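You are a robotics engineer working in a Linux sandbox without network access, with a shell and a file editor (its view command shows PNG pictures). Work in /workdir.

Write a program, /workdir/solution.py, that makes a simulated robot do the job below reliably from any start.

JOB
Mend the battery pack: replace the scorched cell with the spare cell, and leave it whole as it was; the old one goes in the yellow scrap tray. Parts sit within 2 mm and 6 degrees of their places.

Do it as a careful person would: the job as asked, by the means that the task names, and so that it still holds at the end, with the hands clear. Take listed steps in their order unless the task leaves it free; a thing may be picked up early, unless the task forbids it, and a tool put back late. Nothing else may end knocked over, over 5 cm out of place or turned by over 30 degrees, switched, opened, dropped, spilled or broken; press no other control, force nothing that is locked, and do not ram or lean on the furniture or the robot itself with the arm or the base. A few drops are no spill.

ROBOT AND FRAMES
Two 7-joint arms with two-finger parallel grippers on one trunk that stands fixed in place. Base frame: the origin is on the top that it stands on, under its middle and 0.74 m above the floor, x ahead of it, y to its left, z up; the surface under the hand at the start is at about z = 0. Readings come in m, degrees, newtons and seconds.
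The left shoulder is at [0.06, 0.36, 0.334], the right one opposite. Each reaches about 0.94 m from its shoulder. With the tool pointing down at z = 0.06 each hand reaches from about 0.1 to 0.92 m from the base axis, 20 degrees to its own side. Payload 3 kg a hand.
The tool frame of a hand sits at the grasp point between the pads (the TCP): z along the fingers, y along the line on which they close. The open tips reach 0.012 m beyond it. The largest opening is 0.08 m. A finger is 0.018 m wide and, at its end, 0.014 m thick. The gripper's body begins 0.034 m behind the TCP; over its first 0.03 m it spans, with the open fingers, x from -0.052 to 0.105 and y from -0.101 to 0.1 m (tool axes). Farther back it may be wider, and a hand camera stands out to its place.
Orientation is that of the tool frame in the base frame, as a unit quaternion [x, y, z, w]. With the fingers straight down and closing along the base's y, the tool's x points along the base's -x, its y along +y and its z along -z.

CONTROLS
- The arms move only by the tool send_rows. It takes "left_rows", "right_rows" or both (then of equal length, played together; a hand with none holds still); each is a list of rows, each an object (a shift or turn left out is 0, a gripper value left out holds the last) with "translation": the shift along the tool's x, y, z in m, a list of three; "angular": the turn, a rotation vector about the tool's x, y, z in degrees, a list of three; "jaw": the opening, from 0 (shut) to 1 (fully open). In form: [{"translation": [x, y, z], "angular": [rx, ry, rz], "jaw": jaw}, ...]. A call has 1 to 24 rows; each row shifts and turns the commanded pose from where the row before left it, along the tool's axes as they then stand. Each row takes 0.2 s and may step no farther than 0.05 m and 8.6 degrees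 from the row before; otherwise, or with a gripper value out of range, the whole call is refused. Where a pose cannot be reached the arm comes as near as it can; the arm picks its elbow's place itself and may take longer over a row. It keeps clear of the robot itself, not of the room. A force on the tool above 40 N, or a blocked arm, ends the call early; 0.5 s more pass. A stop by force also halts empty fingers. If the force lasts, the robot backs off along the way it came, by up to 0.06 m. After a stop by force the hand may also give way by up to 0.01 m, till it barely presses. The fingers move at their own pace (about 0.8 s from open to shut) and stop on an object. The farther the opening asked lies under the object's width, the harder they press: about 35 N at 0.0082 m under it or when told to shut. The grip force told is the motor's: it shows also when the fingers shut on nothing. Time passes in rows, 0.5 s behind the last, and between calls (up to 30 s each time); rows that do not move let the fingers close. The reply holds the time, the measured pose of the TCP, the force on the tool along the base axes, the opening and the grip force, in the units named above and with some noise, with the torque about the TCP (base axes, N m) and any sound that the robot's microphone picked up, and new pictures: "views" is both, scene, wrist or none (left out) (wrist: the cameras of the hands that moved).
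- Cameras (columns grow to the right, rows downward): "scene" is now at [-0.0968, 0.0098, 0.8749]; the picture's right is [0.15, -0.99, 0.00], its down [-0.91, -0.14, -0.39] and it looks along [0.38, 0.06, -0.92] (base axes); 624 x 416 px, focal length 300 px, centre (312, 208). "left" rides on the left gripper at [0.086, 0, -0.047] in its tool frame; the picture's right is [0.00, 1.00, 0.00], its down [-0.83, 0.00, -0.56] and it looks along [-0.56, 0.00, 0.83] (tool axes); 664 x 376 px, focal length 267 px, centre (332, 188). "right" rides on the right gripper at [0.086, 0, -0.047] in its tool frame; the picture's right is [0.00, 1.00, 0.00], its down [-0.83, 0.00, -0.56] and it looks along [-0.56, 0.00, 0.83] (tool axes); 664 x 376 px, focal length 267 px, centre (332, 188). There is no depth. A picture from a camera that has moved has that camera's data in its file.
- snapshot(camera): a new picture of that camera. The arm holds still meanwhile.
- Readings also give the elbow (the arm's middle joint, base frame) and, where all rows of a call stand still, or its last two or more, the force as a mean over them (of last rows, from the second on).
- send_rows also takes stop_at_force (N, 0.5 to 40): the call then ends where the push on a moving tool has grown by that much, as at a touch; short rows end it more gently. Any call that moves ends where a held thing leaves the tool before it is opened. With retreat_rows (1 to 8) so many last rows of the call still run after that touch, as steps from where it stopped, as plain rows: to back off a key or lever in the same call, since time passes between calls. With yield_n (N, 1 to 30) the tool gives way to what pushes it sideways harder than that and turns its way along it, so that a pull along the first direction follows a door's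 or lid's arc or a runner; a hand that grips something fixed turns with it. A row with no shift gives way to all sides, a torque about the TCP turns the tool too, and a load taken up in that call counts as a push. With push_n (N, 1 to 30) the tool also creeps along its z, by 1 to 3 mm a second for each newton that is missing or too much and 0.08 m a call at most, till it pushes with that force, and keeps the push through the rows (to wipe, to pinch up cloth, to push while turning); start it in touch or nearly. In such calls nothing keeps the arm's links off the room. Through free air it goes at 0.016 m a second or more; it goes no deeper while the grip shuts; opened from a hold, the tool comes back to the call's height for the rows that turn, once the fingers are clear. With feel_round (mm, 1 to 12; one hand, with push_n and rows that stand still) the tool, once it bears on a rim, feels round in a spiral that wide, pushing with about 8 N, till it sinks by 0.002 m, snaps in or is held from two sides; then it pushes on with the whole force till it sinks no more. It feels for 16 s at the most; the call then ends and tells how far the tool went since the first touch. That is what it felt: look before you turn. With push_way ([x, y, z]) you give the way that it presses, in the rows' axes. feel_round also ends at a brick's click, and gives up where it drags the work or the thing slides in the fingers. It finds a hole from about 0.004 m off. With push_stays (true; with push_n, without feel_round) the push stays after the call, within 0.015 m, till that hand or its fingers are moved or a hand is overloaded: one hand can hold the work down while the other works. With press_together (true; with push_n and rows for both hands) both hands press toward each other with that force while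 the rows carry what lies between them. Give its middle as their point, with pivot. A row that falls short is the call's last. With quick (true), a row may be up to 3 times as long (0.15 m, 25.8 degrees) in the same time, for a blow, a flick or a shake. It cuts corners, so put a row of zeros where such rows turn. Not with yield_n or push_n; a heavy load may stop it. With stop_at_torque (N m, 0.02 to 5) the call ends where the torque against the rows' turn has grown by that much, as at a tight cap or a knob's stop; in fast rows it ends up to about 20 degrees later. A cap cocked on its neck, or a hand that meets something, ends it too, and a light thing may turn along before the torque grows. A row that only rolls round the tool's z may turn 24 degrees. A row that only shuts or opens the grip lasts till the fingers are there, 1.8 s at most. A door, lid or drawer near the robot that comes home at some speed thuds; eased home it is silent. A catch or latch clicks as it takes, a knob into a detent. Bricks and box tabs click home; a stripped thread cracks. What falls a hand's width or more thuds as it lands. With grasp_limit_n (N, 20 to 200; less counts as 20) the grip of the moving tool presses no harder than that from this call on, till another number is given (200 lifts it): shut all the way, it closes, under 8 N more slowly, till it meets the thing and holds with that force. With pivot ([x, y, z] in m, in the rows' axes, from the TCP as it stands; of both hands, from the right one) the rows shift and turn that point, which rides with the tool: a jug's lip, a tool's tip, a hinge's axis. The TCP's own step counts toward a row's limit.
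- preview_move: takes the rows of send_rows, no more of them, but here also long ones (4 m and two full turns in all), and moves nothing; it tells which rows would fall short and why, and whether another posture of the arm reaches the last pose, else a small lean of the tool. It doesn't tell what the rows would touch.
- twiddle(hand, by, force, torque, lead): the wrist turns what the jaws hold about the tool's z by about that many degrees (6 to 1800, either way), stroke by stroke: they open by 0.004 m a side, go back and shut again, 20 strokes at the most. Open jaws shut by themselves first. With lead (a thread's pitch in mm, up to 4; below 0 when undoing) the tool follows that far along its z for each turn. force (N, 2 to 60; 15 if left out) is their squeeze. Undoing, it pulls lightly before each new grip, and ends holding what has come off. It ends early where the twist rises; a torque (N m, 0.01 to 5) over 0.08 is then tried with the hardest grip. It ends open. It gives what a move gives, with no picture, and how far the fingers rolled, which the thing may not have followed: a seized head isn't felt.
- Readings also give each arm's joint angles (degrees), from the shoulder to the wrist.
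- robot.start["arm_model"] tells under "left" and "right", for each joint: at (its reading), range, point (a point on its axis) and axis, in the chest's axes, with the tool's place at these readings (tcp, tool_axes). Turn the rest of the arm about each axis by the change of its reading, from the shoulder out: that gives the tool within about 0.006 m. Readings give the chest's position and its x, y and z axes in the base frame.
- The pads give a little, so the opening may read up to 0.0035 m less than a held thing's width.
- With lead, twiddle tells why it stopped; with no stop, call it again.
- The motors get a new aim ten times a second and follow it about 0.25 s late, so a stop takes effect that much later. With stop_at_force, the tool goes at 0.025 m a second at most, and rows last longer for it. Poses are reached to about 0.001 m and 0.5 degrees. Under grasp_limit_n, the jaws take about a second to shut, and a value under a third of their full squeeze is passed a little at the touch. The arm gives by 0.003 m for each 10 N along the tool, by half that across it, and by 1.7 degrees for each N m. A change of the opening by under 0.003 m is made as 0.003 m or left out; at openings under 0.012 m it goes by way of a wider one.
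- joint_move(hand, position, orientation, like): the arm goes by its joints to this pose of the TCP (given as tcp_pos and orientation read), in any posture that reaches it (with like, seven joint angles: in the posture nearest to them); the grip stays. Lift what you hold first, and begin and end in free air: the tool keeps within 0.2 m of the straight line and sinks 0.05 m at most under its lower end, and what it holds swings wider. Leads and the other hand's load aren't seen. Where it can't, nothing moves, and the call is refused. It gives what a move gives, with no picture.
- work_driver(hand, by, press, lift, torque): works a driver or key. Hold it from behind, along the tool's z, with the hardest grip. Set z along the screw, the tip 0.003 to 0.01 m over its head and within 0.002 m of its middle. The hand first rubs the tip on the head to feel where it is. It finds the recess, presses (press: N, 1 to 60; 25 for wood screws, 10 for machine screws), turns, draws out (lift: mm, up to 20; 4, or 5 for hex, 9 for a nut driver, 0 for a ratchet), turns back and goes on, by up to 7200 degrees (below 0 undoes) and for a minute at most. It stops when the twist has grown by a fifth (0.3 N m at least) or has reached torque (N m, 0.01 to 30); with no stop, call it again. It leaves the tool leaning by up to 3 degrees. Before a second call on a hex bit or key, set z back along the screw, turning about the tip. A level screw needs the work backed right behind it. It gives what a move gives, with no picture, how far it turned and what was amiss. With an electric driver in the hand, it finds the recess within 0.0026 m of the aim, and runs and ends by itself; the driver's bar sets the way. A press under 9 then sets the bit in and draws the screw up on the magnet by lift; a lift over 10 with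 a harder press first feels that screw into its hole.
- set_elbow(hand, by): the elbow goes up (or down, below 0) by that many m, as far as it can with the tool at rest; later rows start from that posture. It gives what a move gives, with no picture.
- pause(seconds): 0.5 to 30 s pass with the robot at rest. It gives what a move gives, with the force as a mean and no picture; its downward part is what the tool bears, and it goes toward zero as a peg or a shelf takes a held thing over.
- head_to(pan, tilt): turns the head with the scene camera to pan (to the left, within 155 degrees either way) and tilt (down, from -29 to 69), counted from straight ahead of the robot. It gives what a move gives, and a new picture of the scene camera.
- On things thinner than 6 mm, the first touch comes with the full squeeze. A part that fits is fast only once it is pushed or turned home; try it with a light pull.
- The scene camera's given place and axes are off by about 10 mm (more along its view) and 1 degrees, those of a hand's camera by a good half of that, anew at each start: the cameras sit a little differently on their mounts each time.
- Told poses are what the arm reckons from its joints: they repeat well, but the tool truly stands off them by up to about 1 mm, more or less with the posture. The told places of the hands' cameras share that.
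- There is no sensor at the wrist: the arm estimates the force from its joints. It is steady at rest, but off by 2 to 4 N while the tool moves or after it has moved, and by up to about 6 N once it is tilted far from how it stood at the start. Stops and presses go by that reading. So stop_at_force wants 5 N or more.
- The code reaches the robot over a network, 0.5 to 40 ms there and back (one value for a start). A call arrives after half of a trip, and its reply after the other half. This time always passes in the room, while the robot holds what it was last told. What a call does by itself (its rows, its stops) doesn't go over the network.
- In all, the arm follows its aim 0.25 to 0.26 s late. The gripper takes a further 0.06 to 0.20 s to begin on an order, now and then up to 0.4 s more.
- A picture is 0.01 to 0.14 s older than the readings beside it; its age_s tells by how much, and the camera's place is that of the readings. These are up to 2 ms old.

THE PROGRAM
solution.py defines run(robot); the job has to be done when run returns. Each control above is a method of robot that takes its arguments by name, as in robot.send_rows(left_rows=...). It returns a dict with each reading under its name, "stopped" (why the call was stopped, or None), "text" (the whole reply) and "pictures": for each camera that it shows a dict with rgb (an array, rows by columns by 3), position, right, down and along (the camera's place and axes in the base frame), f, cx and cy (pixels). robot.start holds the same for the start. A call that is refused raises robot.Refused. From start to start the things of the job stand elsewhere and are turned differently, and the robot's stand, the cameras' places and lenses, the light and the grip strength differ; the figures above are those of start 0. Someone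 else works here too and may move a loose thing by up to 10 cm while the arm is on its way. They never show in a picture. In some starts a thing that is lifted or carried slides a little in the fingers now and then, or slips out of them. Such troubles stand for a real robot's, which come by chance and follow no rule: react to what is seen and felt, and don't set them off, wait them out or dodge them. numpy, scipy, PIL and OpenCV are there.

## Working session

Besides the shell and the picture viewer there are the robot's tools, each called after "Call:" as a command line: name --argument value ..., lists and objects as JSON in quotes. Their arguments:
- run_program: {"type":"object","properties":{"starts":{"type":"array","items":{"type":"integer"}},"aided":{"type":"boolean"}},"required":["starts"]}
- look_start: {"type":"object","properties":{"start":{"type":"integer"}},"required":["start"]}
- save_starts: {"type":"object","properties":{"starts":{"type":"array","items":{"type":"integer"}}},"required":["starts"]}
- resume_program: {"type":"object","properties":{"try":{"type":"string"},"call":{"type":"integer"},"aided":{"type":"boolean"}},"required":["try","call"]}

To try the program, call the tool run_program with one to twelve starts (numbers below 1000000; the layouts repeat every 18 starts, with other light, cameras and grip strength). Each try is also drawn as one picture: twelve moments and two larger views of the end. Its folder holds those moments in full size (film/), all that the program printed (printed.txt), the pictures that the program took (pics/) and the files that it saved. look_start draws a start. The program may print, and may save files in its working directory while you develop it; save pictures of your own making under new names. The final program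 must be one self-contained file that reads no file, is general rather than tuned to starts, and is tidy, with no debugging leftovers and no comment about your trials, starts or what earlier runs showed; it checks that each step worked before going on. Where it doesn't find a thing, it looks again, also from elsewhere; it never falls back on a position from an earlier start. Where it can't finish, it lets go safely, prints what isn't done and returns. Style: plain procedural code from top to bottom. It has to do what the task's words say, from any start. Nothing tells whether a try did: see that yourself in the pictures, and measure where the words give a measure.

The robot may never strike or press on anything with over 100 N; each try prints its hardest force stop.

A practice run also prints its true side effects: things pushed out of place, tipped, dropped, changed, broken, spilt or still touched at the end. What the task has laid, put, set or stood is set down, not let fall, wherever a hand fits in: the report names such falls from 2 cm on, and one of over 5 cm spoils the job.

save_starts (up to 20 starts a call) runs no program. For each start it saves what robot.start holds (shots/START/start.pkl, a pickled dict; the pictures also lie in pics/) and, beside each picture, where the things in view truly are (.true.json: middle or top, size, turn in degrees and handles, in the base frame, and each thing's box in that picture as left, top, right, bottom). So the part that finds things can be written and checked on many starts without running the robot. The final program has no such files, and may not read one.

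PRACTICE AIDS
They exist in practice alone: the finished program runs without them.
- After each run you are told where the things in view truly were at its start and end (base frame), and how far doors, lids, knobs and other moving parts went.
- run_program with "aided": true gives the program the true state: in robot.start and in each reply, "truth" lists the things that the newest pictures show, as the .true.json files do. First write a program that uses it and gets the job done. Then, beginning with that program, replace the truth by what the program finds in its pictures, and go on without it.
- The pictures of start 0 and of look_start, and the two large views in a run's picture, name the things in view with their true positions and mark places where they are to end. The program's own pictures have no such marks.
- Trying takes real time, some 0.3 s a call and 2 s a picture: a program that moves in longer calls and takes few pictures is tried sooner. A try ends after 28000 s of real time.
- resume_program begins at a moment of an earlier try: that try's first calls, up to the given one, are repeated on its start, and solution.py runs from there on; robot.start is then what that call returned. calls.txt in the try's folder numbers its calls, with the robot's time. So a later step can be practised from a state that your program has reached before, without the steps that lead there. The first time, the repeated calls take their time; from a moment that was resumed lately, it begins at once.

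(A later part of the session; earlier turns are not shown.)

```bash
cd /workdir; sed -n 620,1130p solution.py
```

```text
               if any(can_bring(hand, name, goal, grip, into_pack) for goal in goals)]
    for T in table_spots(name, near) if options else ():
        if any(can_handle(hand, name, T, grip) for hand, grip in options):
            yield T


def best_plan(planner, failure=None, standards=STANDARDS):
    """Plans with a wide margin round the arms and a plain grip first, then with less."""
    for state["margin"], state["any grip"] in standards:
        plan = planner()
        if plan is not None:
            return plan
    if failure:
        raise Trouble(failure)
    return None


def plan_slide(name, other):
    """Finds a hand, a grip at an end of a long thing, and a place to which that can be slid away from another."""
    start = where(name)
    goal = start @ shift(y=-0.025 * np.sign(apply(inverse(start), where(other)[:3, 3])[1]))
    if name not in LONG or room(goal, HALF[name], obstacles(name, other)) < 0.003:
        return None
    ends = [downward(end * (HALF[name][0] - 0.009), 0, 0.02, heading, lean)
            for lean in (0, -15) for end in (1, -1) for heading in (0, 180)]
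    for grip in ends:
        for hand in HANDS if finger_room(name, start, grip) > FINGER_ROOM else ():
            if all(posture(hand, T @ grip, (0.0, HOVER - 0.02)) is not None for T in (start, goal)):
                return name, hand, grip, goal
    return None


def plan_pull(pack):
    """Finds the hand and grip that hold an end of the pack, and the grip in which the other pulls the cover.

    Ways that have failed before come last."""
    ways = [(holder, end, *pull) for pull in PULLS for holder in HANDS for end in (0, 180)]
    for way in sorted(ways, key=state["failed"].count):
        holder, end, along, hold_lean, pull_lean = way
        hold = flat(0, 0, 0, end) @ downward(0.12 + 0.0001 * hold_lean, 0, 0.022, 180, hold_lean)
        pull = flat(0, 0, 0, end) @ downward(along, 0, COVER_SEAT + GRIP_HEIGHT["cover"], 0, pull_lean)
        holding = posture(holder, pack @ hold, (0.0, 0.03, HOVER - hold[2, 3]))
        if holding is not None:
            pulling = posture(OTHER[holder], pack @ pull, (0.0, 0.015, 0.04), holding[0])
            if pulling is not None and clearance(holder, holding, pulling[1]).min() > state["margin"]:
                return way, holder, hold, pull
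    return None


def workable(pack):
    """Whether the hands can do the rest of their work on the pack where it lies."""
    def served(name, place):
        return any(can_handle(hand, name, pack @ place, grip) and side_view(hand, name, pack, grip) is not None
                   for hand in HANDS for grip in grips(name, True)[:2])
    bays = BAYS if state["bay"] is None else [state["bay"]]
    return (served("cover", shift(z=COVER_SEAT)) and all(served("spare", shift(bay, 0, CELL_SEAT)) for bay in bays)
            and ("cover" not in state["inside"] or plan_pull(pack) is not None))


def work_spots(near):
    """Places for the pack where it can be worked on, with room for the fingers round it and round the loose parts."""
    points = obstacles("pack")
    parts = [spread(T, HALF[name]) for name, T in state["at"].items() if name not in ("pack", "tray")]
    for T in table_spots("pack", near, 0.015):
        if (0.18 < T[0, 3] < 0.4 and abs(T[1, 3]) < WORK_WIDTH and room(T, (0.13, 0.05), points) > 0.003
                and all(room(T, HALF["pack"], part) > 0.035 for part in parts) and workable(T)):
            yield T


def calibration_views(hand):
    """Up to five tool poses that show the pack from several sides and heights."""
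    steps, views = (0, 0.04, -0.04, 0.08, -0.08), []
    offsets = sorted(((x, y, z) for x in steps for y in steps for z in (0, 0.05)), key=np.linalg.norm)
    for heading, z, back in ((0, 0.11, 0.05), (90, 0.13, 0.0), (180, 0.11, 0.05), (270, 0.09, 0.0),
                             (45, 0.16, 0.02), (225, 0.16, 0.02), (135, 0.13, 0.04), (315, 0.13, 0.04)):
        view = state["at"]["pack"] @ downward(0, 0, z, heading) @ shift(x=back)
        near = (shift(*offset) @ view for offset in offsets)
        views += [next((T for T in near if posture(hand, T, margin=MARGINS[0]) is not None), None)]
    views = [view for view in views if view is not None][:5]
    return sorted(views, key=lambda view: posture(hand, view, margin=MARGINS[0])[0, 6])


# ---------------------------------------------------------------- shapes
# A shape is a list of convex solids. Colours are logarithms of their ratio to the table's colour.

COLOURS = {"table": (0, 0, 0), "black": (-0.85, -1.13, -0.99), "white": (0.33, 0.05, 0.14),
           "blue": (-0.84, -0.48, 0.13), "red": (0.18, -1.12, -1.06), "brown": (-0.63, -1.1, -1.16),
           "green": (-0.78, -0.57, -0.76), "yellow": (-0.05, -0.55, -1.4)}
COLOUR = {name: index for index, name in enumerate(COLOURS)}
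TINTS = np.array(list(COLOURS.values()))
GREYS = [COLOUR["black"], COLOUR["white"]]
HUE_SPREAD = 0.06 + 0.35 * TINTS.std(1)
LIGHT_SPREAD = np.where(TINTS.any(1), 0.4, 0.55)


def solid(colour, points):
    hull = ConvexHull(points)
    ends = np.stack([np.roll(hull.simplices, 1, 1), np.roll(hull.simplices, 2, 1)], -1)
    return {"colour": COLOUR[colour], "points": hull.points, "faces": hull.equations, "beside": hull.neighbors,
            "edges": hull.points[ends], "planes": np.unique(hull.equations.round(8), axis=0)}


def box(colour, middle, half_x, half_y, bottom, top):
    return solid(colour, [(middle + x, y, z)
                          for x in (-half_x, half_x) for y in (-half_y, half_y) for z in (bottom, top)])


def rod(colour, start, end, radius, z):
    turn = np.radians(np.arange(0, 360, 15))
    return solid(colour, [(x, radius * np.cos(a), z + radius * np.sin(a)) for x in (start, end) for a in turn])


def cell(x=0.0, z=0.0, flank=0.0086):
    """A cell. Its bare end mirrors the table, and so do its flanks, which makes a loose one look thinner."""
    axis = z + 0.009
    return [rod("table", x - 0.0324, x - 0.0323, 0.0067, axis), rod("blue", x - 0.0323, x - 0.032, 0.009, axis),
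            rod("blue", x - 0.032, x + 0.0244, flank, axis), rod("red", x + 0.0244, x + 0.0318, flank, axis)]


def scorched(x=0.0, z=0.0):
    """The old cell. In the pack it cannot be told from the shell."""
    return [rod("black" if z else "brown", x - 0.032, x + 0.032, 0.009, z + 0.009)]


def board(z=0.0):
    top = z + 0.0017
    parts = (("white", 0.0701, 0.004, 0.005, 0.0001), ("black", 0.055, 0.005, 0.004, 0.0013),
             ("black", 0.0215, 0.0044, 0.003, 0.0013))
    return ([box("green", 0, 0.075, 0.008, z, top), box("white", 0, 0.0107, 0.0072, top, z + 0.0072)]
            + [box(colour, side * x, a, b, top, top + c) for colour, x, a, b, c in parts for side in (1, -1)])


def cover(z=0.0):
    return [box("black", 0, 0.1075, 0.0168, z, z + 0.0232), box("white", 0, 0.05, 0.012, z + 0.0232, z + 0.0233)]


def shell():
    block = ((0.1094, 0), (0.13, 0), (0.13, 0.0275), (0.1294, 0.0306), (0.1094, 0.0306))
    marks = ((-0.119, 0.0055, 0.0013), (0.119, 0.0055, 0.0013), (0.119, 0.0013, 0.0055))
    return ([box("black", 0, 0.11, 0.017, 0, 0.003)] + [box("white", *mark, 0.0312, 0.0314) for mark in marks]
            + [solid("black", [(x, side * y, z) for x in (-0.11, 0.11) for y in (0.015, 0.017) for z in (0, 0.008)])
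               for side in (1, -1)]
            + [solid("black", [(side * x, y, z) for x, z in block for y in (-0.017, 0.017)]) for side in (1, -1)])


def dividers():
    """The plates between the cells. They are bare metal, and only their tops look bright."""
    plate = ((0.0103, 0.003), (0.0103, 0.015), (0.007, 0.021))
    return ([solid("black", [(side * 0.036 + x, j * y, z) for x in (-0.002, 0.002) for j in (1, -1) for y, z in plate])
             for side in (1, -1)] + [box("white", side * 0.036, 0.002, 0.007, 0.021, 0.0212) for side in (1, -1)])


def tray():
    corner = ((0.065, 0.0365), (0.059, 0.0425))
    return [solid("yellow", [(i * x, j * y, z)
                             for x, y in corner for i in (1, -1) for j in (1, -1) for z in (0, 0.024)])]


def leaflet():
    back = LEAFLET_HEIGHT / np.tan(LEAFLET_SLOPE)
    return [solid("white", [(x, y, z) for x in (-LEAFLET_HALF_WIDTH, LEAFLET_HALF_WIDTH)
                            for y, z in ((0, 0), (0.002, 0), (back, LEAFLET_HEIGHT))])]


def cast(shape, origins, ways):
    """For each ray, how far along it the shape is met, and the index of the solid there (-1 for none)."""
    nearest, index = np.full(len(ways), np.inf), np.full(len(ways), -1)
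    for number, part in enumerate(shape):
        normals, offsets = part["planes"][:, :3].T, part["planes"][:, 3]
        slope = ways @ normals + 1e-12
        steps = -(origins @ normals + offsets) / slope
        enter, leave = np.where(slope < 0, steps, 0).max(1), np.where(slope > 0, steps, np.inf).min(1)
        met = (enter < leave) & (enter < nearest)
        nearest[met], index[met] = enter[met], number
    return nearest, index


def colours_met(shape, index, ground):
    return np.array([part["colour"] for part in shape] + [COLOUR[ground]])[index]


# ---------------------------------------------------------------- pictures

def develop(raw, camera):
    """Prepares a picture: its colours relative to the table's, and how likely each named colour is."""
    rgb = cv2.GaussianBlur(raw["rgb"][..., :3].astype(np.float32), (0, 0), 0.6) + 8
    tint = np.log(rgb)
    green = np.minimum(tint[..., 1] - tint[..., 0], tint[..., 1] - tint[..., 2] + 0.15)
    tint -= np.median(tint[green > 0.7 * np.percentile(green, 85)], axis=0)
    away = tint[:, :, None] - TINTS.astype(np.float32)
    light = away.mean(-1)
    cost = ((away - light[..., None]) ** 2).sum(-1) / HUE_SPREAD ** 2 + (light / LIGHT_SPREAD) ** 2
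    likely = np.exp((cost.min(-1, keepdims=True) - cost) / 2)
    likely /= likely.sum(-1, keepdims=True)
    likely[..., GREYS] += 0.5 * likely[..., GREYS[::-1]]
    told = frame(raw["position"], np.transpose([raw["right"], raw["down"], raw["along"]]))
    return {"light": (rgb / 255) ** 2.2, "tint": tint, "likely": likely.astype(np.float32), "ground": "table",
            "camera": camera, "told": told, "f": raw["f"], "centre": np.array([raw["cx"], raw["cy"]]) - 0.5,
            "free": np.ones(rgb.shape[:2], np.float32)}


def eye(shot):
    """The frame of the camera that took the picture."""
    return shot["told"] @ state["mount"][shot["camera"]]


def project(shot, points):
    """Pixels of points that are given in the camera's frame."""
    return points[..., :2] / np.maximum(points[..., 2:], 0.005) * shot["f"] + shot["centre"]


def sample(image, pixels):
    if not pixels.size:
        return np.zeros(pixels.shape[:2] + image.shape[2:])
    return cv2.remap(image, pixels.astype(np.float32), None, cv2.INTER_LINEAR)


def blank_out(shot, tips):
    """Marks all that lies within the outline of these points as not to be used."""
    tips = apply(inverse(eye(shot)), tips)
    points = np.linspace(tips[:, None], tips[None], 25).reshape(-1, 3)
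    points = points[points[:, 2] > 0.005]
    if len(points):
        cv2.fillConvexPoly(shot["free"], cv2.convexHull(project(shot, points).round().astype(np.int32)), 0)


def blank_fingers(shot, T, opening):
    tip = ((-0.001, 0.013), (0.0145, 0.013), (-0.001, -0.006), (0.016, -0.006))
    shank = ((0.007, -0.003), (0.018, -0.002), (0.015, -0.04), (0.038, -0.04))
    for side in (1, -1):
        for part in (tip, shank):
            blank_out(shot, apply(T, [(x, side * (opening / 2 + y), z) for x in (-0.0115, 0.0115) for y, z in part]))


# ---------------------------------------------------------------- fitting a shape to its edges
# How far a pose may be off: three shifts (m), then three turns (radians).

LEVEL = (0.005, 0.005, 0.001, 0.003, 0.003, 0.04)
ROUGHLY_LEVEL = (0.01, 0.01, 0.012, 0.015, 0.015, 0.04)
FIRM = (0.001, 0.0007, 0.0001, 0.001, 0.001, 0.005)
SLID = (0.003, 0.0005, 0.003, 0.005, 0.05, 0.005)
TILTED = (0.005, 0.005, 0.005, 0.05, 0.08, 0.04)
SEATED = (0.003, 0.002, 0, 0, 0, 0.02)
MOUNT = (0.006, 0.006, 0.01, 0.012, 0.012, 0.012)


def outline(shot, shape, T):
    """The visible points on the borders between a shape's colours.

    With each come its pixel, the outward way there, the inner and outer colour, and whether it runs crosswise."""
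    to_camera = inverse(eye(shot)) @ T
    camera = inverse(to_camera)
    points, normals, cross = [], [], []
    for part in shape:
        front = part["faces"] @ camera[:, 3] > 0
        edges = part["edges"][front[:, None] & ~front[part["beside"]]]
        count = np.ceil(np.linalg.norm(edges[:, 1] - edges[:, 0], axis=1) / 0.002).astype(int).clip(1, 120)
        share = np.concatenate([(np.arange(n) + 0.5) / n for n in count])[:, None]
        start, end = np.repeat(edges, count, 0).transpose(1, 0, 2)
        normal = np.cross(start - camera[:3, 3], end - start)
        normal *= (np.sign(normal @ (camera[:3, 3] - part["points"].mean(0))) / np.linalg.norm(normal, axis=1))[:, None]
        points.append(start + share * (end - start))
        normals.append((normal @ camera[:3, :3])[:, :2])
        cross.append(abs(normal[:, 0]) > 0.3)
    points, normals, cross = np.vstack(points), np.vstack(normals), np.concatenate(cross)
    normals /= np.linalg.norm(normals, axis=1, keepdims=True)
    seen = apply(to_camera, points)
    pixels = project(shot, seen)
    aside = np.pad(normals, ((0, 0), (0, 1))) * seen[:, 2:] / shot["f"]
    rays = np.vstack([seen + step * aside for step in (0, -0.3, -1.8, 0.3, 1.8)]) @ camera[:3, :3].T
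    depth, index = cast(shape, camera[:3, 3], rays)
    _, inner, far_inner, outer, far_outer = colours_met(shape, index, shot["ground"]).reshape(5, -1)
    keep = ((seen[:, 2] > 0.02) & (depth[:len(points)] > 1 - 0.0003 / seen[:, 2])
            & (inner != outer) & (inner == far_inner) & (outer == far_outer))
    return points[keep], pixels[keep], normals[keep], np.transpose([inner, outer])[keep], cross[keep]


def contrast(shot, key, pixels, across, colours):
    """How much the picture changes from the inner to the outer colour between two sides of each pixel."""
    step = TINTS[colours[:, 1]] - TINTS[colours[:, 0]]
    sides = [pixels + across[:, None], pixels - across[:, None]]
    free = (sample(shot["free"], sides[0]) > 0.99) & (sample(shot["free"], sides[1]) > 0.99)
    change = sample(shot[key], sides[0]) - sample(shot[key], sides[1])
    return np.einsum("nkc,nc->nk", change, step / (step ** 2).sum(1, keepdims=True)) * free


def find_edges(shot, shape, T, reach):
    """Searches across the shape's outline, up to reach pixels each way, for the steps in colour that belong there."""
    border = outline(shot, shape, T)
    free = sample(shot["free"], border[1][:, None])[:, 0] > 0.99
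    points, pixels, normals, colours, cross = (values[free] for values in border)
    offsets = np.arange(-reach - 0.5, reach + 0.6, 0.5)
    line = pixels[:, None] + offsets[:, None] * normals[:, None]
    change = contrast(shot, "tint", line[:, 1:-1], 1.5 * normals, colours)
    slope = contrast(shot, "light", line, normals, colours)
    before, middle, after = slope[:, :-2], slope[:, 1:-1], slope[:, 2:]
    merit = np.clip(change, 0, 0.7) * (middle >= before) * (middle > after) / (1 + (offsets[1:-1] / (reach + 1)) ** 2)
    on_table = sample(shot["likely"][..., COLOUR["table"]], line[:, 1:-1] + 2 * normals[:, None])
    merit *= np.where(colours[:, 1:] == COLOUR["table"], 0.15 + on_table, 1)
    best = np.arange(len(points)), merit.argmax(1)
    bend = np.minimum(before + after - 2 * middle, -1e-9)[best]
    offset = offsets[1 + best[1]] + np.clip((before - after)[best] / bend / 4, -0.25, 0.25)
    weight = np.clip(change[best] / 0.15 - 1, 0, 1) * (merit[best] > 0)
    return points, pixels + offset[:, None] * normals, normals, weight, cross


def adjust(shots, shape, T, loose, loose_mount=(0,) * 6, reaches=(8, 4, 2, 2), starts=None, crosswise=True):
    """Fits the pose of a shape, and if that is loose the camera's mount, to the edges in the pictures.

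    The two looseness vectors tell how far each may be off: shifts, then turns. Returns the pose and the quality,
    which is the share of the outline, both lengthwise and crosswise, that lies on edges."""
    scale, mount = np.concatenate([loose, loose_mount]), state["mount"][shots[0]["camera"]]
    active, change = scale > 0, np.zeros(12)

    def misses(values):
        change[active] = values * scale[active]
        state["mount"][shots[0]["camera"]] = mount @ twist(change[6:])
        pose = T @ twist(change)
        return np.concatenate([((project(shot, apply(inverse(eye(shot)) @ pose, points)) - pixels) * normals).sum(1)
                               for shot, (points, pixels, normals, _, _) in zip(shots, found)])

    values = np.zeros(active.sum())
    for reach in reaches:
        poses, starts = starts or [T @ twist(change)] * len(shots), None
        found = [find_edges(shot, shape, pose, reach) for shot, pose in zip(shots, poses)]
        weight, cross = (np.concatenate([edges[i] for edges in found]) for i in (3, 4))
        weight, miss = weight * (~cross | crosswise), misses(values)
        slope = np.transpose([misses(values + step) - miss for step in np.eye(len(values)) / 100]) * 100
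        scatter = np.sqrt((weight * miss ** 2).sum() / (weight.sum() + 1e-9))
        for tolerance in np.geomspace(scatter + reach, 0.4 + reach / 10, 8):
            trust = weight / (1 + (miss / tolerance) ** 2) ** 2
            values -= np.linalg.solve(slope.T * trust @ slope + np.eye(len(values)), slope.T @ (trust * miss) + values)
            miss = misses(values)
        misses(values)
    hits = (abs(miss) < 1) & (weight > 0.3)
    across, along = hits[cross].sum() / max(cross.sum(), 20), hits[~cross].sum() / max((~cross).sum(), 40)
    return T @ twist(change), np.sqrt(across * along)


def slides(shot, shape, T, span):
    """The shifts along a shape's length at which its crosswise borders show best."""
    points, _, normals, colours, cross = outline(shot, shape, T)
    moves = np.arange(-span, span, 0.0004)
    pixels = project(shot, apply(inverse(eye(shot)) @ T, points[cross, None] + np.outer(moves, [1, 0, 0])))
    merit = np.clip(contrast(shot, "tint", pixels, 1.5 * normals[cross], colours[cross]), -0.2, 0.6).sum(0)
    peaks = np.flatnonzero((merit == ndimage.maximum_filter1d(merit, 9)) & (merit > 0.6 * merit.max()))
    return moves[peaks[np.argsort(-merit[peaks])[:3]]]


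def refine(shot, shape, T, loose, span=0.035):
    """The best fit of a shape near a pose, and its quality."""
    sideways = np.multiply(loose, (0, 1, 0.2, 0.2, 0.2, 1))
    lined_up, _ = adjust([shot], shape, T, sideways, reaches=(8, 4, 2), crosswise=False)
    fits = [adjust([shot], shape, T, loose, reaches=(4, 2, 2)),
            adjust([shot], shape, T, np.multiply(loose, (0.3, 0.3, 0.1, 0.1, 0.1, 0.1)), reaches=(3, 2, 2))]
    for move in slides(shot, shape, lined_up, span):
        fits.append(adjust([shot], shape, T @ shift(move), loose, reaches=(3, 2, 2), starts=[lined_up @ shift(move)]))
    return max(fits, key=lambda fit: fit[1])


# ---------------------------------------------------------------- searching the table

def template(shape, ground):
    """Points on the upper side of a shape and round it, each with its colour."""
    tips = np.vstack([part["points"] for part in shape])
    (x0, y0, _), (x1, y1, _) = tips.min(0) - 0.006, tips.max(0) + 0.006
    grid = np.stack(np.meshgrid(np.arange(x0, x1, 0.001), np.arange(y0, y1, 0.001), [1.0]), -1)[:, :, 0]
    starts = grid.reshape(-1, 3)
    depth, index = cast(shape, starts, np.tile(-UP, (len(starts), 1)))
    colours = colours_met(shape, index, ground)
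    starts[:, 2] = np.where(index < 0, tips[:, 2].max(), 1 - depth)
    chosen = []
    for colour in np.unique(colours):
        inside = ndimage.distance_transform_edt(colours.reshape(grid.shape[:2]) == colour).ravel()
        band = starts[np.ceil(inside) == min(np.ceil(inside.max()), 5 if colour == COLOUR[ground] else 3)]
        apart = np.linalg.norm(band - band.mean(0), axis=1) + 1
        for _ in range(30):
            if apart.max() > 0.008:
                chosen.append((band[apart.argmax()], colour))
                apart = np.minimum(apart, np.linalg.norm(band - chosen[-1][0], axis=1))
    return chosen


def search(shot, points, near, distance, turn):
    """The level pose, within a distance and a turn of near, in which the picture looks most like the template."""
    step = 0.0025
    radius = max(np.hypot(*point[:2]) for point, _ in points)
    rim, reach = int(radius / step) + 2, (np.ones(2) * distance / step).astype(int)
    lines = [near[i, 3] + step * np.arange(-reach[i] - rim, reach[i] + rim + 1) for i in (0, 1)]
    x, y = np.meshgrid(*lines, indexing="ij")
    layers = {}

    def layer(colour, z):
        if (colour, z) not in layers:
            pixels = project(shot, apply(inverse(eye(shot)), np.dstack([x, y, np.full(x.shape, z)])))
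            layers[colour, z] = sample((shot["likely"][..., colour] - 0.4) * shot["free"], pixels) / 0.6
            if colour == COLOUR["table"] and z:
                layers[colour, z] = np.maximum(layers[colour, z], layer(colour, 0.0))
        return layers[colour, z]

    maps = [layer(colour, round((near[2, 3] + point[2]) / 0.003) * 0.003) for point, colour in points]
    best, pose = -np.inf, near
    for yaw in yaw_of(near) + np.linspace(-turn, turn, int(np.radians(turn) * radius / 0.0015) | 1):
        total = np.zeros(2 * reach + 1, np.float32)
        offsets = (np.array([point for point, _ in points]) @ rot_z(yaw).T / step).round().astype(int) + rim
        for values, (i, j, _) in zip(maps, offsets):
            total += values[i:i + total.shape[0], j:j + total.shape[1]]
        total = cv2.blur(total, (3, 3)) + total
        i, j = np.unravel_index(total.argmax(), total.shape)
        if total[i, j] > best:
            best, pose = total[i, j], flat(x[rim + i, 0], y[0, rim + j], near[2, 3], yaw)
    return pose, best / len(points) / 2


def locate(shot, shape, near, distance, turn, loose=None):
    """Finds a shape that lies level round about near. Returns its pose and the quality of the fit."""
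    loose = loose or (LEVEL if shot["camera"] in state["calibrated"] else ROUGHLY_LEVEL)
    found, _ = search(shot, template(shape, shot["ground"]), near, distance, turn)
    fits = [refine(shot, shape, found, loose)]
    if np.max(distance) < 0.2 and (fits[0][1] < 0.8 or difference(fits[0][0], near)[0] > 0.0015):
        fits.append(refine(shot, shape, near, loose))
    return max(fits, key=lambda fit: fit[1])


# ---------------------------------------------------------------- looking

SHAPES = {"cover": cover, "board": board, "spare": cell, "scorched": scorched, "tray": tray}
LOOKOUTS = (("right", 0.2, 0.04, 0.4), ("left", 0.22, 0.0, 0.4),
            ("left", 0.24, 0.22, 0.36), ("right", 0.24, -0.2, 0.36))
TABLE_MIDDLE, TABLE_HALF = (0.33, 0.05), (0.28, 0.52)
LEVELS = (("table", 0.003), ("table", 0.012), ("table", 0.024), ("black", 0.022), ("yellow", TRAY_FLOOR))
SLIDES = ((0, 0), (-0.004, 0), (-0.008, 0), (-0.013, 0), (0.003, 0),
          (-0.003, 8), (-0.003, -8), (-0.013, 7), (-0.013, -7))
GOOD_FIT, GOOD_MATCH = 0.45, 0.32


def shape_of(name):
    if name != "pack":
        return SHAPES[name]()
    if "cover" in state["inside"]:
        return shell() + cover(COVER_SEAT)
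    parts = [cell(bay, CELL_SEAT, 0.009) for bay in BAYS if bay != state["bay"] or "spare" in state["inside"]]
    if "scorched" in state["inside"]:
        parts.append(scorched(state["bay"], CELL_SEAT))
    if "board" in state["inside"]:
        parts.append(board(BOARD_SEAT))
    return sum(parts, shell() + dividers())


def seat_of(name):
    if name in ("cover", "board"):
        return shift(z=COVER_SEAT if name == "cover" else BOARD_SEAT)
    return shift(state["bay"], 0, CELL_SEAT)


def picture(hand):
    reply = call("snapshot", camera=hand)
    shot = develop(reply["pictures"][hand], hand)
    for each in HANDS:
        blank_fingers(shot, tool(each), float(reading(each, "width")))
    return shot


def without(shot, names, margin=0.003):
    """The picture with the leaflet and these things blanked out."""
    view = dict(shot, free=shot["free"].copy())
    blank_out(view, apply(state["leaflet"], leaflet()[0]["points"]))
    for name in names:
        blank_out(view, apply(state["at"][name], corners(name, margin)))
    return view


def levelled(name, T, z):
    x, y, _ = apply(T, (0, 0, 0.7 * HEIGHT[name]))
    return flat(x, y, z, yaw_of(T))


def look_for(name, shot, near, distance=0.12):
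    """Looks for a thing that lies round about near, and notes its place. Tells whether it was found."""
    if name == "tray":
        pose, quality = search(shot, template(tray(), "table"), near, distance, 90)
    else:
        pose, quality = locate(shot, shape_of(name), near, distance, 180 if name == "spare" else 90)
    found = quality > (GOOD_MATCH if name == "tray" else GOOD_FIT)
    if found:
        state["at"][name] = levelled(name, pose, near[2, 3])
    return found


def look_again(name, shot):
    """Measures the place of a thing anew. Returns how far it lies from where it was expected, or None."""
    if name in state["astray"]:
        return 0.0
    name = "pack" if name in state["inside"] else name
    expected = state["at"][name]
    if not look_for(name, without(shot, set(state["at"]) - {name}), expected):
        return None
    return np.linalg.norm(apply(expected, corners(name)) - apply(state["at"][name], corners(name)), axis=1).max()


def measure(name, shot, allowed=1.0):
    moved = look_again(name, shot)
    if moved is None or moved > allowed:
        raise Trouble("the %s is not where it was" % name)
    return moved


def measure_held(hand, name, shot):
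    """Measures how the held thing sits in the fingers. Tells whether it was seen well.

    It counts as having slid only where that fits the picture clearly better."""
```

```bash
cd /workdir; sed -n 1130,1730p solution.py
```

```text
    It counts as having slid only where that fits the picture clearly better."""
    expected = tool(hand) @ state["in hand"]
    pose, quality = refine(shot, shape_of(name), expected, FIRM, 0.003)
    pose, to_beat = pose @ shift(apply(inverse(pose), expected[:3, 3])[0] / 2), quality + 0.25
    for z, pitch in SLIDES:
        if quality > 0.62:
            break
        slid, rival = refine(shot, shape_of(name), expected @ frame((0, 0, z), rot_y(pitch)), SLID, 0.01)
        if rival > max(to_beat, quality, GOOD_FIT) and abs(apply(inverse(tool(hand)), slid[:3, 3])[1]) < 0.003:
            pose, quality = slid, rival
    if quality > GOOD_MATCH:
        state["in hand"] = inverse(tool(hand)) @ pose
    state["at"][name] = tool(hand) @ state["in hand"]
    return quality > GOOD_MATCH


def find_leaflet(shot):
    """Finds the leaflet's stand by its front edge and the lower ends of its sides."""
    def on_face(x, z):
        return np.array([x, z / np.tan(LEAFLET_SLOPE), z])
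    white, table = COLOUR["white"], COLOUR["table"]
    marks = [mark for x in np.linspace(-0.2, 0.2, 11) for mark in ((on_face(x, 0.006), white), ((x, -0.007, 0), table))]
    marks += [(on_face(side * (LEAFLET_HALF_WIDTH + out), z), colour) for side in (1, -1) for z in (0.012, 0.03, 0.051)
              for out, colour in ((-0.007, white), (0.008, table))]
    pose, score = search(shot, marks, flat(0.47, 0.05, 0, -90), (0.17, 0.3), 40)
    if score > GOOD_MATCH:
        state["leaflet"] = pose
    return score > GOOD_MATCH


def clutter_in(shot, names):
    """The points of the table that are not seen to be bare, apart from those under these things."""
    grid = np.stack(np.meshgrid(np.arange(0.05, 0.7, 0.007), np.arange(-0.55, 0.63, 0.007), [0.0]), -1)[:, :, 0]
    pixels = project(shot, apply(inverse(eye(shot)), grid))
    bare = cv2.blur(shot["likely"][..., [COLOUR["table"], COLOUR["green"]]].sum(-1), (3, 3))
    unknown = without(shot, names, 0.008)["free"] + 1 - without(shot, ())["free"]
    return grid[sample(np.maximum(bare * shot["free"], 1 - unknown), pixels) < 0.5]


def survey():
    """Looks over the table from above, from elsewhere too if need be. Returns the loose things that it did not find."""
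    missing = [name for name in HALF if name not in state["inside"]]
    missing = [name for name in missing if name != "scorched" or (state["bay"] is not None and not state["scrapped"])]
    found = []
    for number, (hand, *place) in enumerate(LOOKOUTS):
        set_opening(hand, 0.08)
        travel(hand, downward(*place, 0, -10))
        shot = picture(hand)
        if not find_leaflet(shot) and "leaflet" not in state:
            continue
        for name in list(missing):
            near = flat(*TABLE_MIDDLE, 0, yaw_of(state["at"][name]) if name in state["at"] else -90)
            hidden = set(found) | ({"pack"} & set(state["at"]) - {name})
            if look_for(name, without(shot, hidden), near, TABLE_HALF):
                missing.remove(name)
                found.append(name)
        if number < 2:
            state["clutter"] = clutter_in(shot, set(found) | {"pack"} & set(state["at"]))
        if not missing:
            break
    state["astray"] = set()
    return missing


def find_astray(name):
    """Looks from close by for a part that has come to lie on something. Tells whether it was seen."""
    near = state["at"][name]
    views = [(hand, at_height(near @ downward(0, 0, 0, heading), 0.12))
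             for heading in (0, 180, 90, -90) for hand in HANDS]
    hand, view = best_plan(lambda: next((view for view in views if posture(*view) is not None), None),
                           "no hand can look for the %s" % name)
    set_opening(hand, 0.08)
    travel(hand, view)
    shot = without(picture(hand), ["pack"] if name in CELLS else [], 0.0)
    fits = [locate(dict(shot, ground=ground), shape_of(name), at_height(near, z), 0.07, 90, TILTED)
            for ground, z in LEVELS]
    pose, quality = max(fits, key=lambda fit: fit[1])
    if quality > GOOD_FIT:
        state["at"][name] = levelled(name, pose, max(pose[2, 3], 0.0))
    return quality > GOOD_FIT


def brightness(shots, points):
    pixels = [project(shot, apply(inverse(eye(shot)), points))[None] for shot in shots]
    return np.concatenate([sample(shot["tint"], at).mean(-1)[sample(shot["free"], at) > 0.99]
                           for shot, at in zip(shots, pixels)])


def calibrate(hand):
    """Works out how a hand's camera sits on its mount from views of the pack, and which end of the pack is +."""
    if hand in state["calibrated"]:
        return
    state["mount"][hand], shots, poses = np.eye(4), [], []
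    set_opening(hand, 0.08)
    for view in calibration_views(hand):
        travel(hand, view)
        shot = without(picture(hand), ())
        pose, quality = locate(shot, shape_of("pack"), state["at"]["pack"], 0.12, 90)
        if quality > GOOD_FIT:
            shots.append(shot)
            poses.append(pose)
    if len(shots) < 3:
        raise Trouble("the %s hand has too few views of the pack" % hand)
    pack, quality = adjust(shots, shape_of("pack"), levelled("pack", poses[-1], 0), (0.02, 0.02, 0, 0, 0, 0.05), MOUNT,
                           (3, 3, 2), poses)
    ends = [brightness(shots, apply(pack, [(x, y, 0.0314) for y in (-0.0035, 0.0035)])) for x in (0.119, -0.119)]
    if quality < 0.65 or not all(len(end) for end in ends):
        state["mount"][hand] = np.eye(4)
        raise Trouble("the %s camera's views of the pack do not agree" % hand)
    state["at"]["pack"] = pack @ flat(0, 0, 0, 0 if ends[0].mean() > ends[1].mean() else 180)
    state["calibrated"].add(hand)


def scorched_bay(shot):
    """The bay of the one cell that is not blue."""
    shares = []
    for bay in BAYS:
        points = [(bay + x, y, CELL_SEAT + 0.017) for x in np.linspace(-0.022, 0.018, 9) for y in (-0.004, 0.004)]
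        pixels = project(shot, apply(inverse(eye(shot)) @ state["at"]["pack"], points))[None]
        seen = sample(shot["free"], pixels) > 0.99
        shares.append(sample(shot["likely"][..., COLOUR["blue"]], pixels)[seen].mean() if seen.any() else 1.0)
    if sorted(shares)[0] > 0.2 or sorted(shares)[1] < 0.4:
        raise Trouble("the scorched cell cannot be told from the others")
    return BAYS[int(np.argmin(shares))]


def sits_right(name, shot):
    """Whether a part that has been let go is seen in its place in the pack."""
    if look_again("pack", shot) is None:
        return False
    view = dict(without(shot, ()), ground="table" if name == "cover" else "black")
    shape = cell(flank=0.009) if name == "spare" else shape_of(name)
    pose, quality = refine(view, shape, where(name), SEATED, 0.01)
    off = apply(inverse(where(name)) @ pose, corners(name)) - corners(name)
    return quality > 0.3 and abs(off).max() < 0.004


def lies_in_tray(shot):
    """Whether the old cell is seen on the tray's floor."""
    view = dict(without(shot, ()), ground="yellow")
    pose, quality = locate(view, scorched(), at_height(state["at"]["tray"], TRAY_FLOOR), 0.05, 90)
    return quality > 0.3 and room(state["at"]["tray"], HALF["tray"], [pose[:3, 3]]) == 0


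# ---------------------------------------------------------------- handling

PARTS = ("cover", "board", "spare", "scorched")
OVER_THE_WALLS = 0.0208
OVER_THE_PACK = 0.048
PRESS_LIMIT = 34.0
ATTEMPTS = 16


def holds(hand):
    return -0.0035 < float(reading(hand, "width")) - state["width"] < 0.0015


def check_hold(hand, name):
    if state["held"].get(hand) == "pack" and "cover" in state["inside"] and not state["latched"]:
        state["at"]["pack"] = tool(hand) @ state["in hand"]
        note_held(hand, "cover")
        state["at"]["pack"] = levelled("pack", state["at"]["pack"], 0.0)
        raise Trouble("the pack has come off its cover")
    if not holds(hand):
        raise Trouble("the %s is not in the %s hand" % (name, hand))


def check_seat(name):
    if inverse(state["in hand"])[2, 3] > GRIP_HEIGHT[name] + 0.007:
        raise Trouble("the %s has slid in the fingers" % name)


def hover(hand, name, grip, z=HOVER, alone=True):
    """Takes a hand above a thing, and returns a picture in which that is still where it was."""
    grasp = where(name) @ grip
    travel(hand, at_height(grasp, z), z - grasp[2, 3], alone=alone)
    shot = picture(hand)
    measure(name, shot, 0.015)
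    return shot


def take_hold(hand, name, grip, z=HOVER, alone=True):
    state["width"] = width_of(name, grip)
    set_opening(hand, span_of(name, grip) + 2 * np.clip(finger_room(name, where(name), grip) - 0.016, 0.003, 0.008))
    hover(hand, name, grip, z, alone)
    above = max(OVER_THE_PACK, (where(name) @ grip)[2, 3] + 0.012)
    settle(hand, at_height(where(name) @ grip, above))
    if (look_again(name, picture(hand)) or 0) > 0.006:
        raise Trouble("the %s has moved" % name)
    grasp = where(name) @ grip
    if where(name)[2, 3] > 0.002:
        grasp = at_height(grasp, max(grasp[2, 3], OVER_THE_WALLS))
    settle(hand, at_height(grasp, above))
    if feel(hand, grasp, 8.0, 0.003) > 0.002:
        raise Trouble("the %s hand met something over the %s" % (hand, name))
    set_opening(hand, 0.0)
    check_hold(hand, name)


def note_held(hand, name):
    state["in hand"] = inverse(tool(hand)) @ where(name)
    state["at"][name] = where(name)
    state["inside"].pop(name, None)
    state["astray"].discard(name)
    state["held"][hand] = name


def note_inside(name):
    del state["at"][name]
    state["inside"][name] = seat_of(name)


def lift(hand, name):
    """Lifts the held thing till all of it is at carrying height. A long one is looked at, since it may hang askew."""
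    for _ in range(3):
        lack = CARRY - apply(tool(hand) @ state["in hand"], corners(name))[:, 2].min()
        if lack < 0.003:
            return
        if not rise(hand, tool(hand)[2, 3] + lack, 0.005):
            raise Trouble("the %s could not be lifted (%s)" % (name, state["reply"]["stopped"]))
        check_hold(hand, name)
        if name in LONG:
            measure_held(hand, name, without(picture(hand), ()))


def pick(hand, name, grip):
    state["trying"] = kind_of(name, hand, grip)
    take_hold(hand, name, grip)
    note_held(hand, name)
    state["in hand"] = state["in hand"] @ flat(0, 0, 0, skew_of(grip))
    lift(hand, name)


def carry(hand, name, goal):
    """Carries the held thing to above the tool pose."""
    grip = inverse(state["in hand"])
    travel(hand, lifted(goal, grip), CARRY + grip[2, 3] - goal[2, 3], load_of(name, grip))
    check_hold(hand, name)


def carry_and_look(hand, name, goal, exact=False):
    """Carries the held thing, and looks how it sits in the fingers then. Returns the picture."""
    carry(hand, name, goal)
    shot = picture(hand)
    if not measure_held(hand, name, without(shot, ())) and exact:
        raise Trouble("it cannot be seen how the %s sits in the fingers" % name)
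    return shot


def let_go(hand):
    """Opens the fingers and lifts them clear. Returns where the thing was let go."""
    T = tool(hand) @ state["in hand"]
    del state["held"][hand]
    set_opening(hand, state["width"] + 0.014)
    rise(hand, HOVER)
    return T


def set_down(hand, name, goal):
    """Sets the held thing down. A place that it does not get to counts as taken."""
    clutter, state["clutter"] = state["clutter"], np.vstack([state["clutter"], spread(goal, HALF[name])])
    carry_and_look(hand, name, goal @ inverse(state["in hand"]))
    grasp = goal @ inverse(state["in hand"])
    grasp = at_height(grasp, max(grasp[2, 3], goal[2, 3] + 0.013))
    settle(hand, shift(z=CARRY - goal[2, 3]) @ grasp)
    short = feel(hand, grasp, step=0.003)
    check_hold(hand, name)
    if short > 0.005:
        raise Trouble("the %s met something on the way down" % name)
    state["at"][name] = levelled(name, let_go(hand), goal[2, 3])
    state["clutter"] = clutter


def put_aside(hand):
    name, grip = state["held"][hand], inverse(state["in hand"])
    near = tool(hand) @ state["in hand"]
    goal = best_plan(lambda: next((T for T in table_spots(name, near) if can_handle(hand, name, T, grip)), None),
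                     "there is no free place for the %s" % name)
    set_down(hand, name, goal)


def lead_cover_in(hand, place):
    """Dips one end of the cover between the end blocks, pushes it against its block and lays the other end in."""
    end = np.sign(inverse(state["in hand"])[0, 0]) * -1
    poses = [state["at"]["pack"] @ frame((end * along, 0, z), rot_y(end * pitch)) @ inverse(state["in hand"])
             for along, z, pitch in ((-0.003, CARRY, 3), (-0.003, 0.031, 3), (0.002, 0.031, 3), (0.003, 0.024, 0))]
    settle(hand, poses[0])
    return (all(feel(hand, pose, 8.0) < 0.002 for pose in poses[1:])
            and feel(hand, shift(z=place[2, 3] - 0.024) @ poses[-1]) < 0.004 and press_home(hand))


def lay_in(hand, place):
    """Lowers the held part straight onto its place. Tells whether it got there."""
    grasp = state["at"]["pack"] @ place @ inverse(state["in hand"])
    grasp = at_height(grasp, max(grasp[2, 3], OVER_THE_WALLS))
    settle(hand, shift(z=HEIGHT["pack"] - place[2, 3]) @ grasp)
    return feel(hand, grasp) < 0.002


def put_in(hand, name):
    """Brings the held part into its place in the pack, and keeps hold of it."""
    side = 1 if apply(inverse(state["at"]["pack"]), tool(hand)[:3, 3])[1] > 0 else -1
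    for _ in range(3):
        for _ in range(3):
            check_seat(name)
            view = best_plan(lambda: side_view(hand, name, state["at"]["pack"], inverse(state["in hand"]), side),
                             "the %s hand has no view of the pack" % hand)
            if measure("pack", carry_and_look(hand, name, view, True)) < 0.005:
                break
        check_seat(name)
        carry(hand, name, state["at"]["pack"] @ seat_of(name) @ inverse(state["in hand"]))
        seated = (lead_cover_in if name == "cover" else lay_in)(hand, seat_of(name))
        check_hold(hand, name)
        if seated:
            return
        lift(hand, name)
    raise Trouble("the %s does not go into its place" % name)


def press_home(hand):
    """Presses the cover down, a little harder each time. Tells whether it has snapped in."""
    for _ in range(16):
        force = reading(hand, "force")[2]
        deeper = shift(z=-0.002 if force < 12 else -0.001) @ state["aim"][hand]
        if state["latched"] or force > PRESS_LIMIT or not follow(hand, deeper, [1, 1]):
            break
    follow(hand, tool(hand), [1, 1, 1])
    return state["latched"]


def make_finger_room(name):
    """Where the fingers do not fit in beside a part on the table, slides it and its neighbour apart."""
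    T = where(name)
    if name == "pack" or T[2, 3] > 0.002 or any(finger_room(name, T, g) > FINGER_ROOM for g in grips(name, False)):
        return
    other = min(set(state["at"]) - {name}, key=lambda other: room(where(other), HALF[other], [T[:3, 3]]))
    plan = best_plan(lambda: plan_slide(name, other) or plan_slide(other, name))
    if plan is not None:
        mover, hand, grip, goal = plan
        take_hold(hand, mover, grip)
        straight(hand, goal @ grip, 0.003)
        state["at"][mover] = goal
        set_opening(hand, state["width"] + 0.008)
        rise(hand, HOVER)


def move_aside(name, spots=table_spots):
    """Takes a thing to a free place on the table."""
    make_finger_room(name)
    hand, grip, goal = best_plan(lambda: plan_move(name, spots(name, where(name))),
                                 "no hand can take the %s to a free place" % name, STANDARDS[1:])
    pick(hand, name, grip)
    set_down(hand, name, goal)


def plan_to(name, goals, into_pack=False):
    """Plans a thing's move to one of the goals; where no hand can do that at once, it is first laid elsewhere."""
    make_finger_room(name)
    for _ in range(2):
        plan = best_plan(lambda: plan_move(name, goals, into_pack))
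        if plan is not None:
            return plan
        move_aside(name, functools.partial(relay_spots, goals=goals, into_pack=into_pack))
    raise Trouble("no hand can take the %s to its place" % name)


def fit(name):
    """Puts a loose part into its place in the pack."""
    if name in state["inside"]:
        return
    make_room()
    hand, grip, _ = plan_to(name, [state["at"]["pack"] @ seat_of(name)], True)
    pick(hand, name, grip)
    put_in(hand, name)
    released = let_go(hand)
    note_inside(name)
    if not sits_right(name, picture(hand)):
        del state["inside"][name]
        state["at"][name] = released
        raise Trouble("the %s does not sit right" % name)


def make_room():
    """Carries the pack to where the hands can work on it, if they cannot where it lies."""
    def plan_place(failure=None):
        return best_plan(lambda: plan_move("pack", work_spots(where("pack"))), failure, STANDARDS[1:])
    untouched = "cover" in state["inside"] and not state["made room"]
    state["margin"] = MARGINS[2 if untouched else 3]
    if workable(where("pack")):
        return
    state["made room"], plan = True, plan_place()
    if plan is None and "spare" in state["at"] and abs(where("spare")[1, 3]) < WORK_WIDTH:
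        move_aside("spare", outer_spots)
    hand, grip, goal = plan or plan_place("there is no place to work on the pack")
    pick(hand, "pack", grip)
    set_down(hand, "pack", goal)


# ---------------------------------------------------------------- the job

def find_all():
    missing = survey()
    if missing:
        raise Trouble("not found: " + ", ".join(missing))


def look_round():
    if "home" in state:
        return
    for hand in HANDS:
        rise(hand, 0.34, 0.03)
    for hand in HANDS:
        park(hand)
    find_all()
    for hand in HANDS[::-1]:
        calibrate(hand)
    find_all()
    state["home"] = where("pack")


def take_cover_off():
    if "cover" not in state["inside"] or state["scrapped"]:
        return
    make_room()
    state["trying"], holder, hold, pull = best_plan(lambda: plan_pull(where("pack")),
                                                    "the hands cannot both reach the pack", STANDARDS[1:])
    puller = OTHER[holder]
    take_hold(holder, "pack", hold)
    take_hold(puller, "pack", pull, 0.065, alone=False)
    if abs(apply(inverse(where("pack")), tool(holder)[:3, 3])[0]) < 0.1165:
        raise Trouble("the %s hand holds the cover too" % holder)
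    on_the_pack, resting = tool(puller), state["aim"][holder]
    follow(holder, shift(z=-0.006) @ resting, [1, 1, 1])
    for _ in range(10):
        if not state["latched"] or -reading(puller, "force")[2] > PRESS_LIMIT:
            break
        follow(puller, shift(z=0.002) @ state["aim"][puller], [1, 1])
    if state["latched"]:
        straight(puller, on_the_pack, 0.003)
    straight(holder, resting, 0.003)
    if state["latched"]:
        raise Trouble("the cover does not come off")
    note_held(puller, "cover")
    state["in hand"] = inverse(on_the_pack) @ where("cover")
    set_opening(holder, state["width"] + 0.014)
    rise(holder, HOVER)
    park(holder)
    lift(puller, "cover")
    put_aside(puller)


def take_board_off():
    if "board" in state["inside"] and not state["scrapped"]:
        make_room()
        move_aside("board")


def scrap_old_cell():
    if state["scrapped"]:
        return
    make_room()
    if state["bay"] is None:
        middle = where("pack") @ shift(z=CELL_SEAT)
        hand, grip = best_plan(lambda: holds_for("scorched", middle, True) or None, "no hand can look into the pack")[0]
        state["trying"] = kind_of("scorched", hand, grip)
        state["bay"] = scorched_bay(hover(hand, "pack", grip))
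        state["inside"]["scorched"] = seat_of("scorched")
    hand, grip, goal = plan_to("scorched", tray_spots())
    pick(hand, "scorched", grip)
    grip = in_line(grip)
    for _ in range(4):
        moved = measure("tray", carry_and_look(hand, "scorched", goal @ grip))
        goal = best_plan(lambda: next((T for T in tray_spots() if can_handle(hand, "scorched", T, grip)), None),
                         "the %s hand does not reach the tray" % hand)
        if moved < 0.015:
            break
    set_down(hand, "scorched", goal)
    if not lies_in_tray(picture(hand)):
        raise Trouble("the scorched cell is not seen in the tray")
    state["scrapped"] = True
    del state["at"]["scorched"]


def put_spare_in():
    fit("spare")


def put_board_on():
    fit("board")


def put_cover_on():
    fit("cover")


def put_pack_back():
    home = state["home"]
    distance, angle = difference(home, where("pack"))
    if distance > 0.04 or angle > 24:
        steps = (0, 0.012, -0.012, 0.025, -0.025)
        near = [home @ flat(x, y, 0, turn) for x in steps for y in steps for turn in (0, 10, -10, 20, -20)]
        near.sort(key=lambda T: np.dot(difference(T, home), (1, 0.001)))
        goals = [T for T in near if room(T, HALF["pack"], obstacles("pack")) > 0.006]
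        if not goals:
            raise Trouble("the pack's old place is taken")
        hand, grip, goal = plan_to("pack", goals)
        pick(hand, "pack", grip)
        set_down(hand, "pack", goal)
        measure("pack", picture(hand))


def empty_hands():
    for hand in HANDS:
        if hand in state["held"] and not holds(hand):
            state["at"][state["held"].pop(hand)] = tool(hand) @ state["in hand"]
        if hand not in state["held"]:
            set_opening(hand, max(0.03, float(reading(hand, "width")) + 0.01))
            rise(hand, HOVER)
    for hand in list(state["held"]):
        lift(hand, state["held"][hand])
        put_aside(hand)


def recover():
    """Empties the hands, looks where everything lies, and clears away parts that lie on or against the pack."""
    state["failed"].append(state.pop("trying", None))
    empty_hands()
    if "home" not in state:
        return
    if state["latched"] and "cover" in state["at"]:
        note_inside("cover")
    missing = survey()
    if "tray" in missing or missing == ["pack"]:
        raise Trouble("not found: " + ", ".join(missing))
    for name in [name for name in PARTS if name in state["at"]]:
        if name in missing:
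            if not find_astray(name):
                if room(where("pack"), HALF["pack"], [where(name)[:3, 3]]) > 0.03:
                    raise Trouble("not found: " + name)
                state["at"][name] = where("pack") @ seat_of(name)
                if name == "scorched":
                    note_inside(name)
                    continue
            state["astray"].add(name)
        if name == "scorched" and room(where("tray"), HALF["tray"], [where(name)[:3, 3]]) == 0:
            state["scrapped"] = True
            del state["at"][name]
        elif name in missing or room(where("pack"), HALF["pack"], spread(where(name), HALF[name])) < 0.025:
            move_aside(name)


def withdraw(hand):
    """Takes a hand out of the way. What it still holds is first lowered till it rests, and let go."""
    try:
        if hand in state["held"]:
            feel(hand, at_height(tool(hand), 0.013), step=0.003)
            let_go(hand)
        park(hand)
    except (Trouble, state["robot"].Refused) as trouble:
        print("The %s hand stays where it is: %s." % (hand, trouble))


STEPS = (("find the things", look_round),
         ("take the cover off", take_cover_off),
         ("take the board off", take_board_off),
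         ("put the scorched cell in the tray", scrap_old_cell),
         ("put the spare cell in", put_spare_in),
         ("put the board back", put_board_on),
         ("snap the cover on", put_cover_on),
         ("put the pack back in its place", put_pack_back))


def run(robot):
    """Goes through the steps, each of which is skipped once it is done. After trouble it clears up and starts over."""
    state.clear()
    state.update({"robot": robot, "reply": robot.start, "chance": np.random.default_rng(0),
                  "mount": {hand: np.eye(4) for hand in HANDS}, "calibrated": set(),
                  "margin": MARGINS[0], "any grip": False, "failed": [],
                  "at": {}, "inside": {name: seat_of(name) for name in ("cover", "board")}, "held": {}, "astray": set(),
                  "latched": True, "bay": None, "scrapped": False, "made room": False})
    state["aim"] = {hand: tool(hand) for hand in HANDS}
    done = 0
    for attempt in range(ATTEMPTS):
        try:
            if attempt:
                recover()
            for done, (_, step) in enumerate(STEPS):
                step()
            print("The pack is mended.")
            break
        except (Trouble, robot.Refused) as trouble:
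            print("While about to %s: %s." % (STEPS[done][0], trouble))
    else:
        print("Not done: %s." % "; ".join(words for words, _ in STEPS[done:]))
        with contextlib.suppress(Trouble, robot.Refused):
            empty_hands()
    for hand in HANDS:
        withdraw(hand)
```

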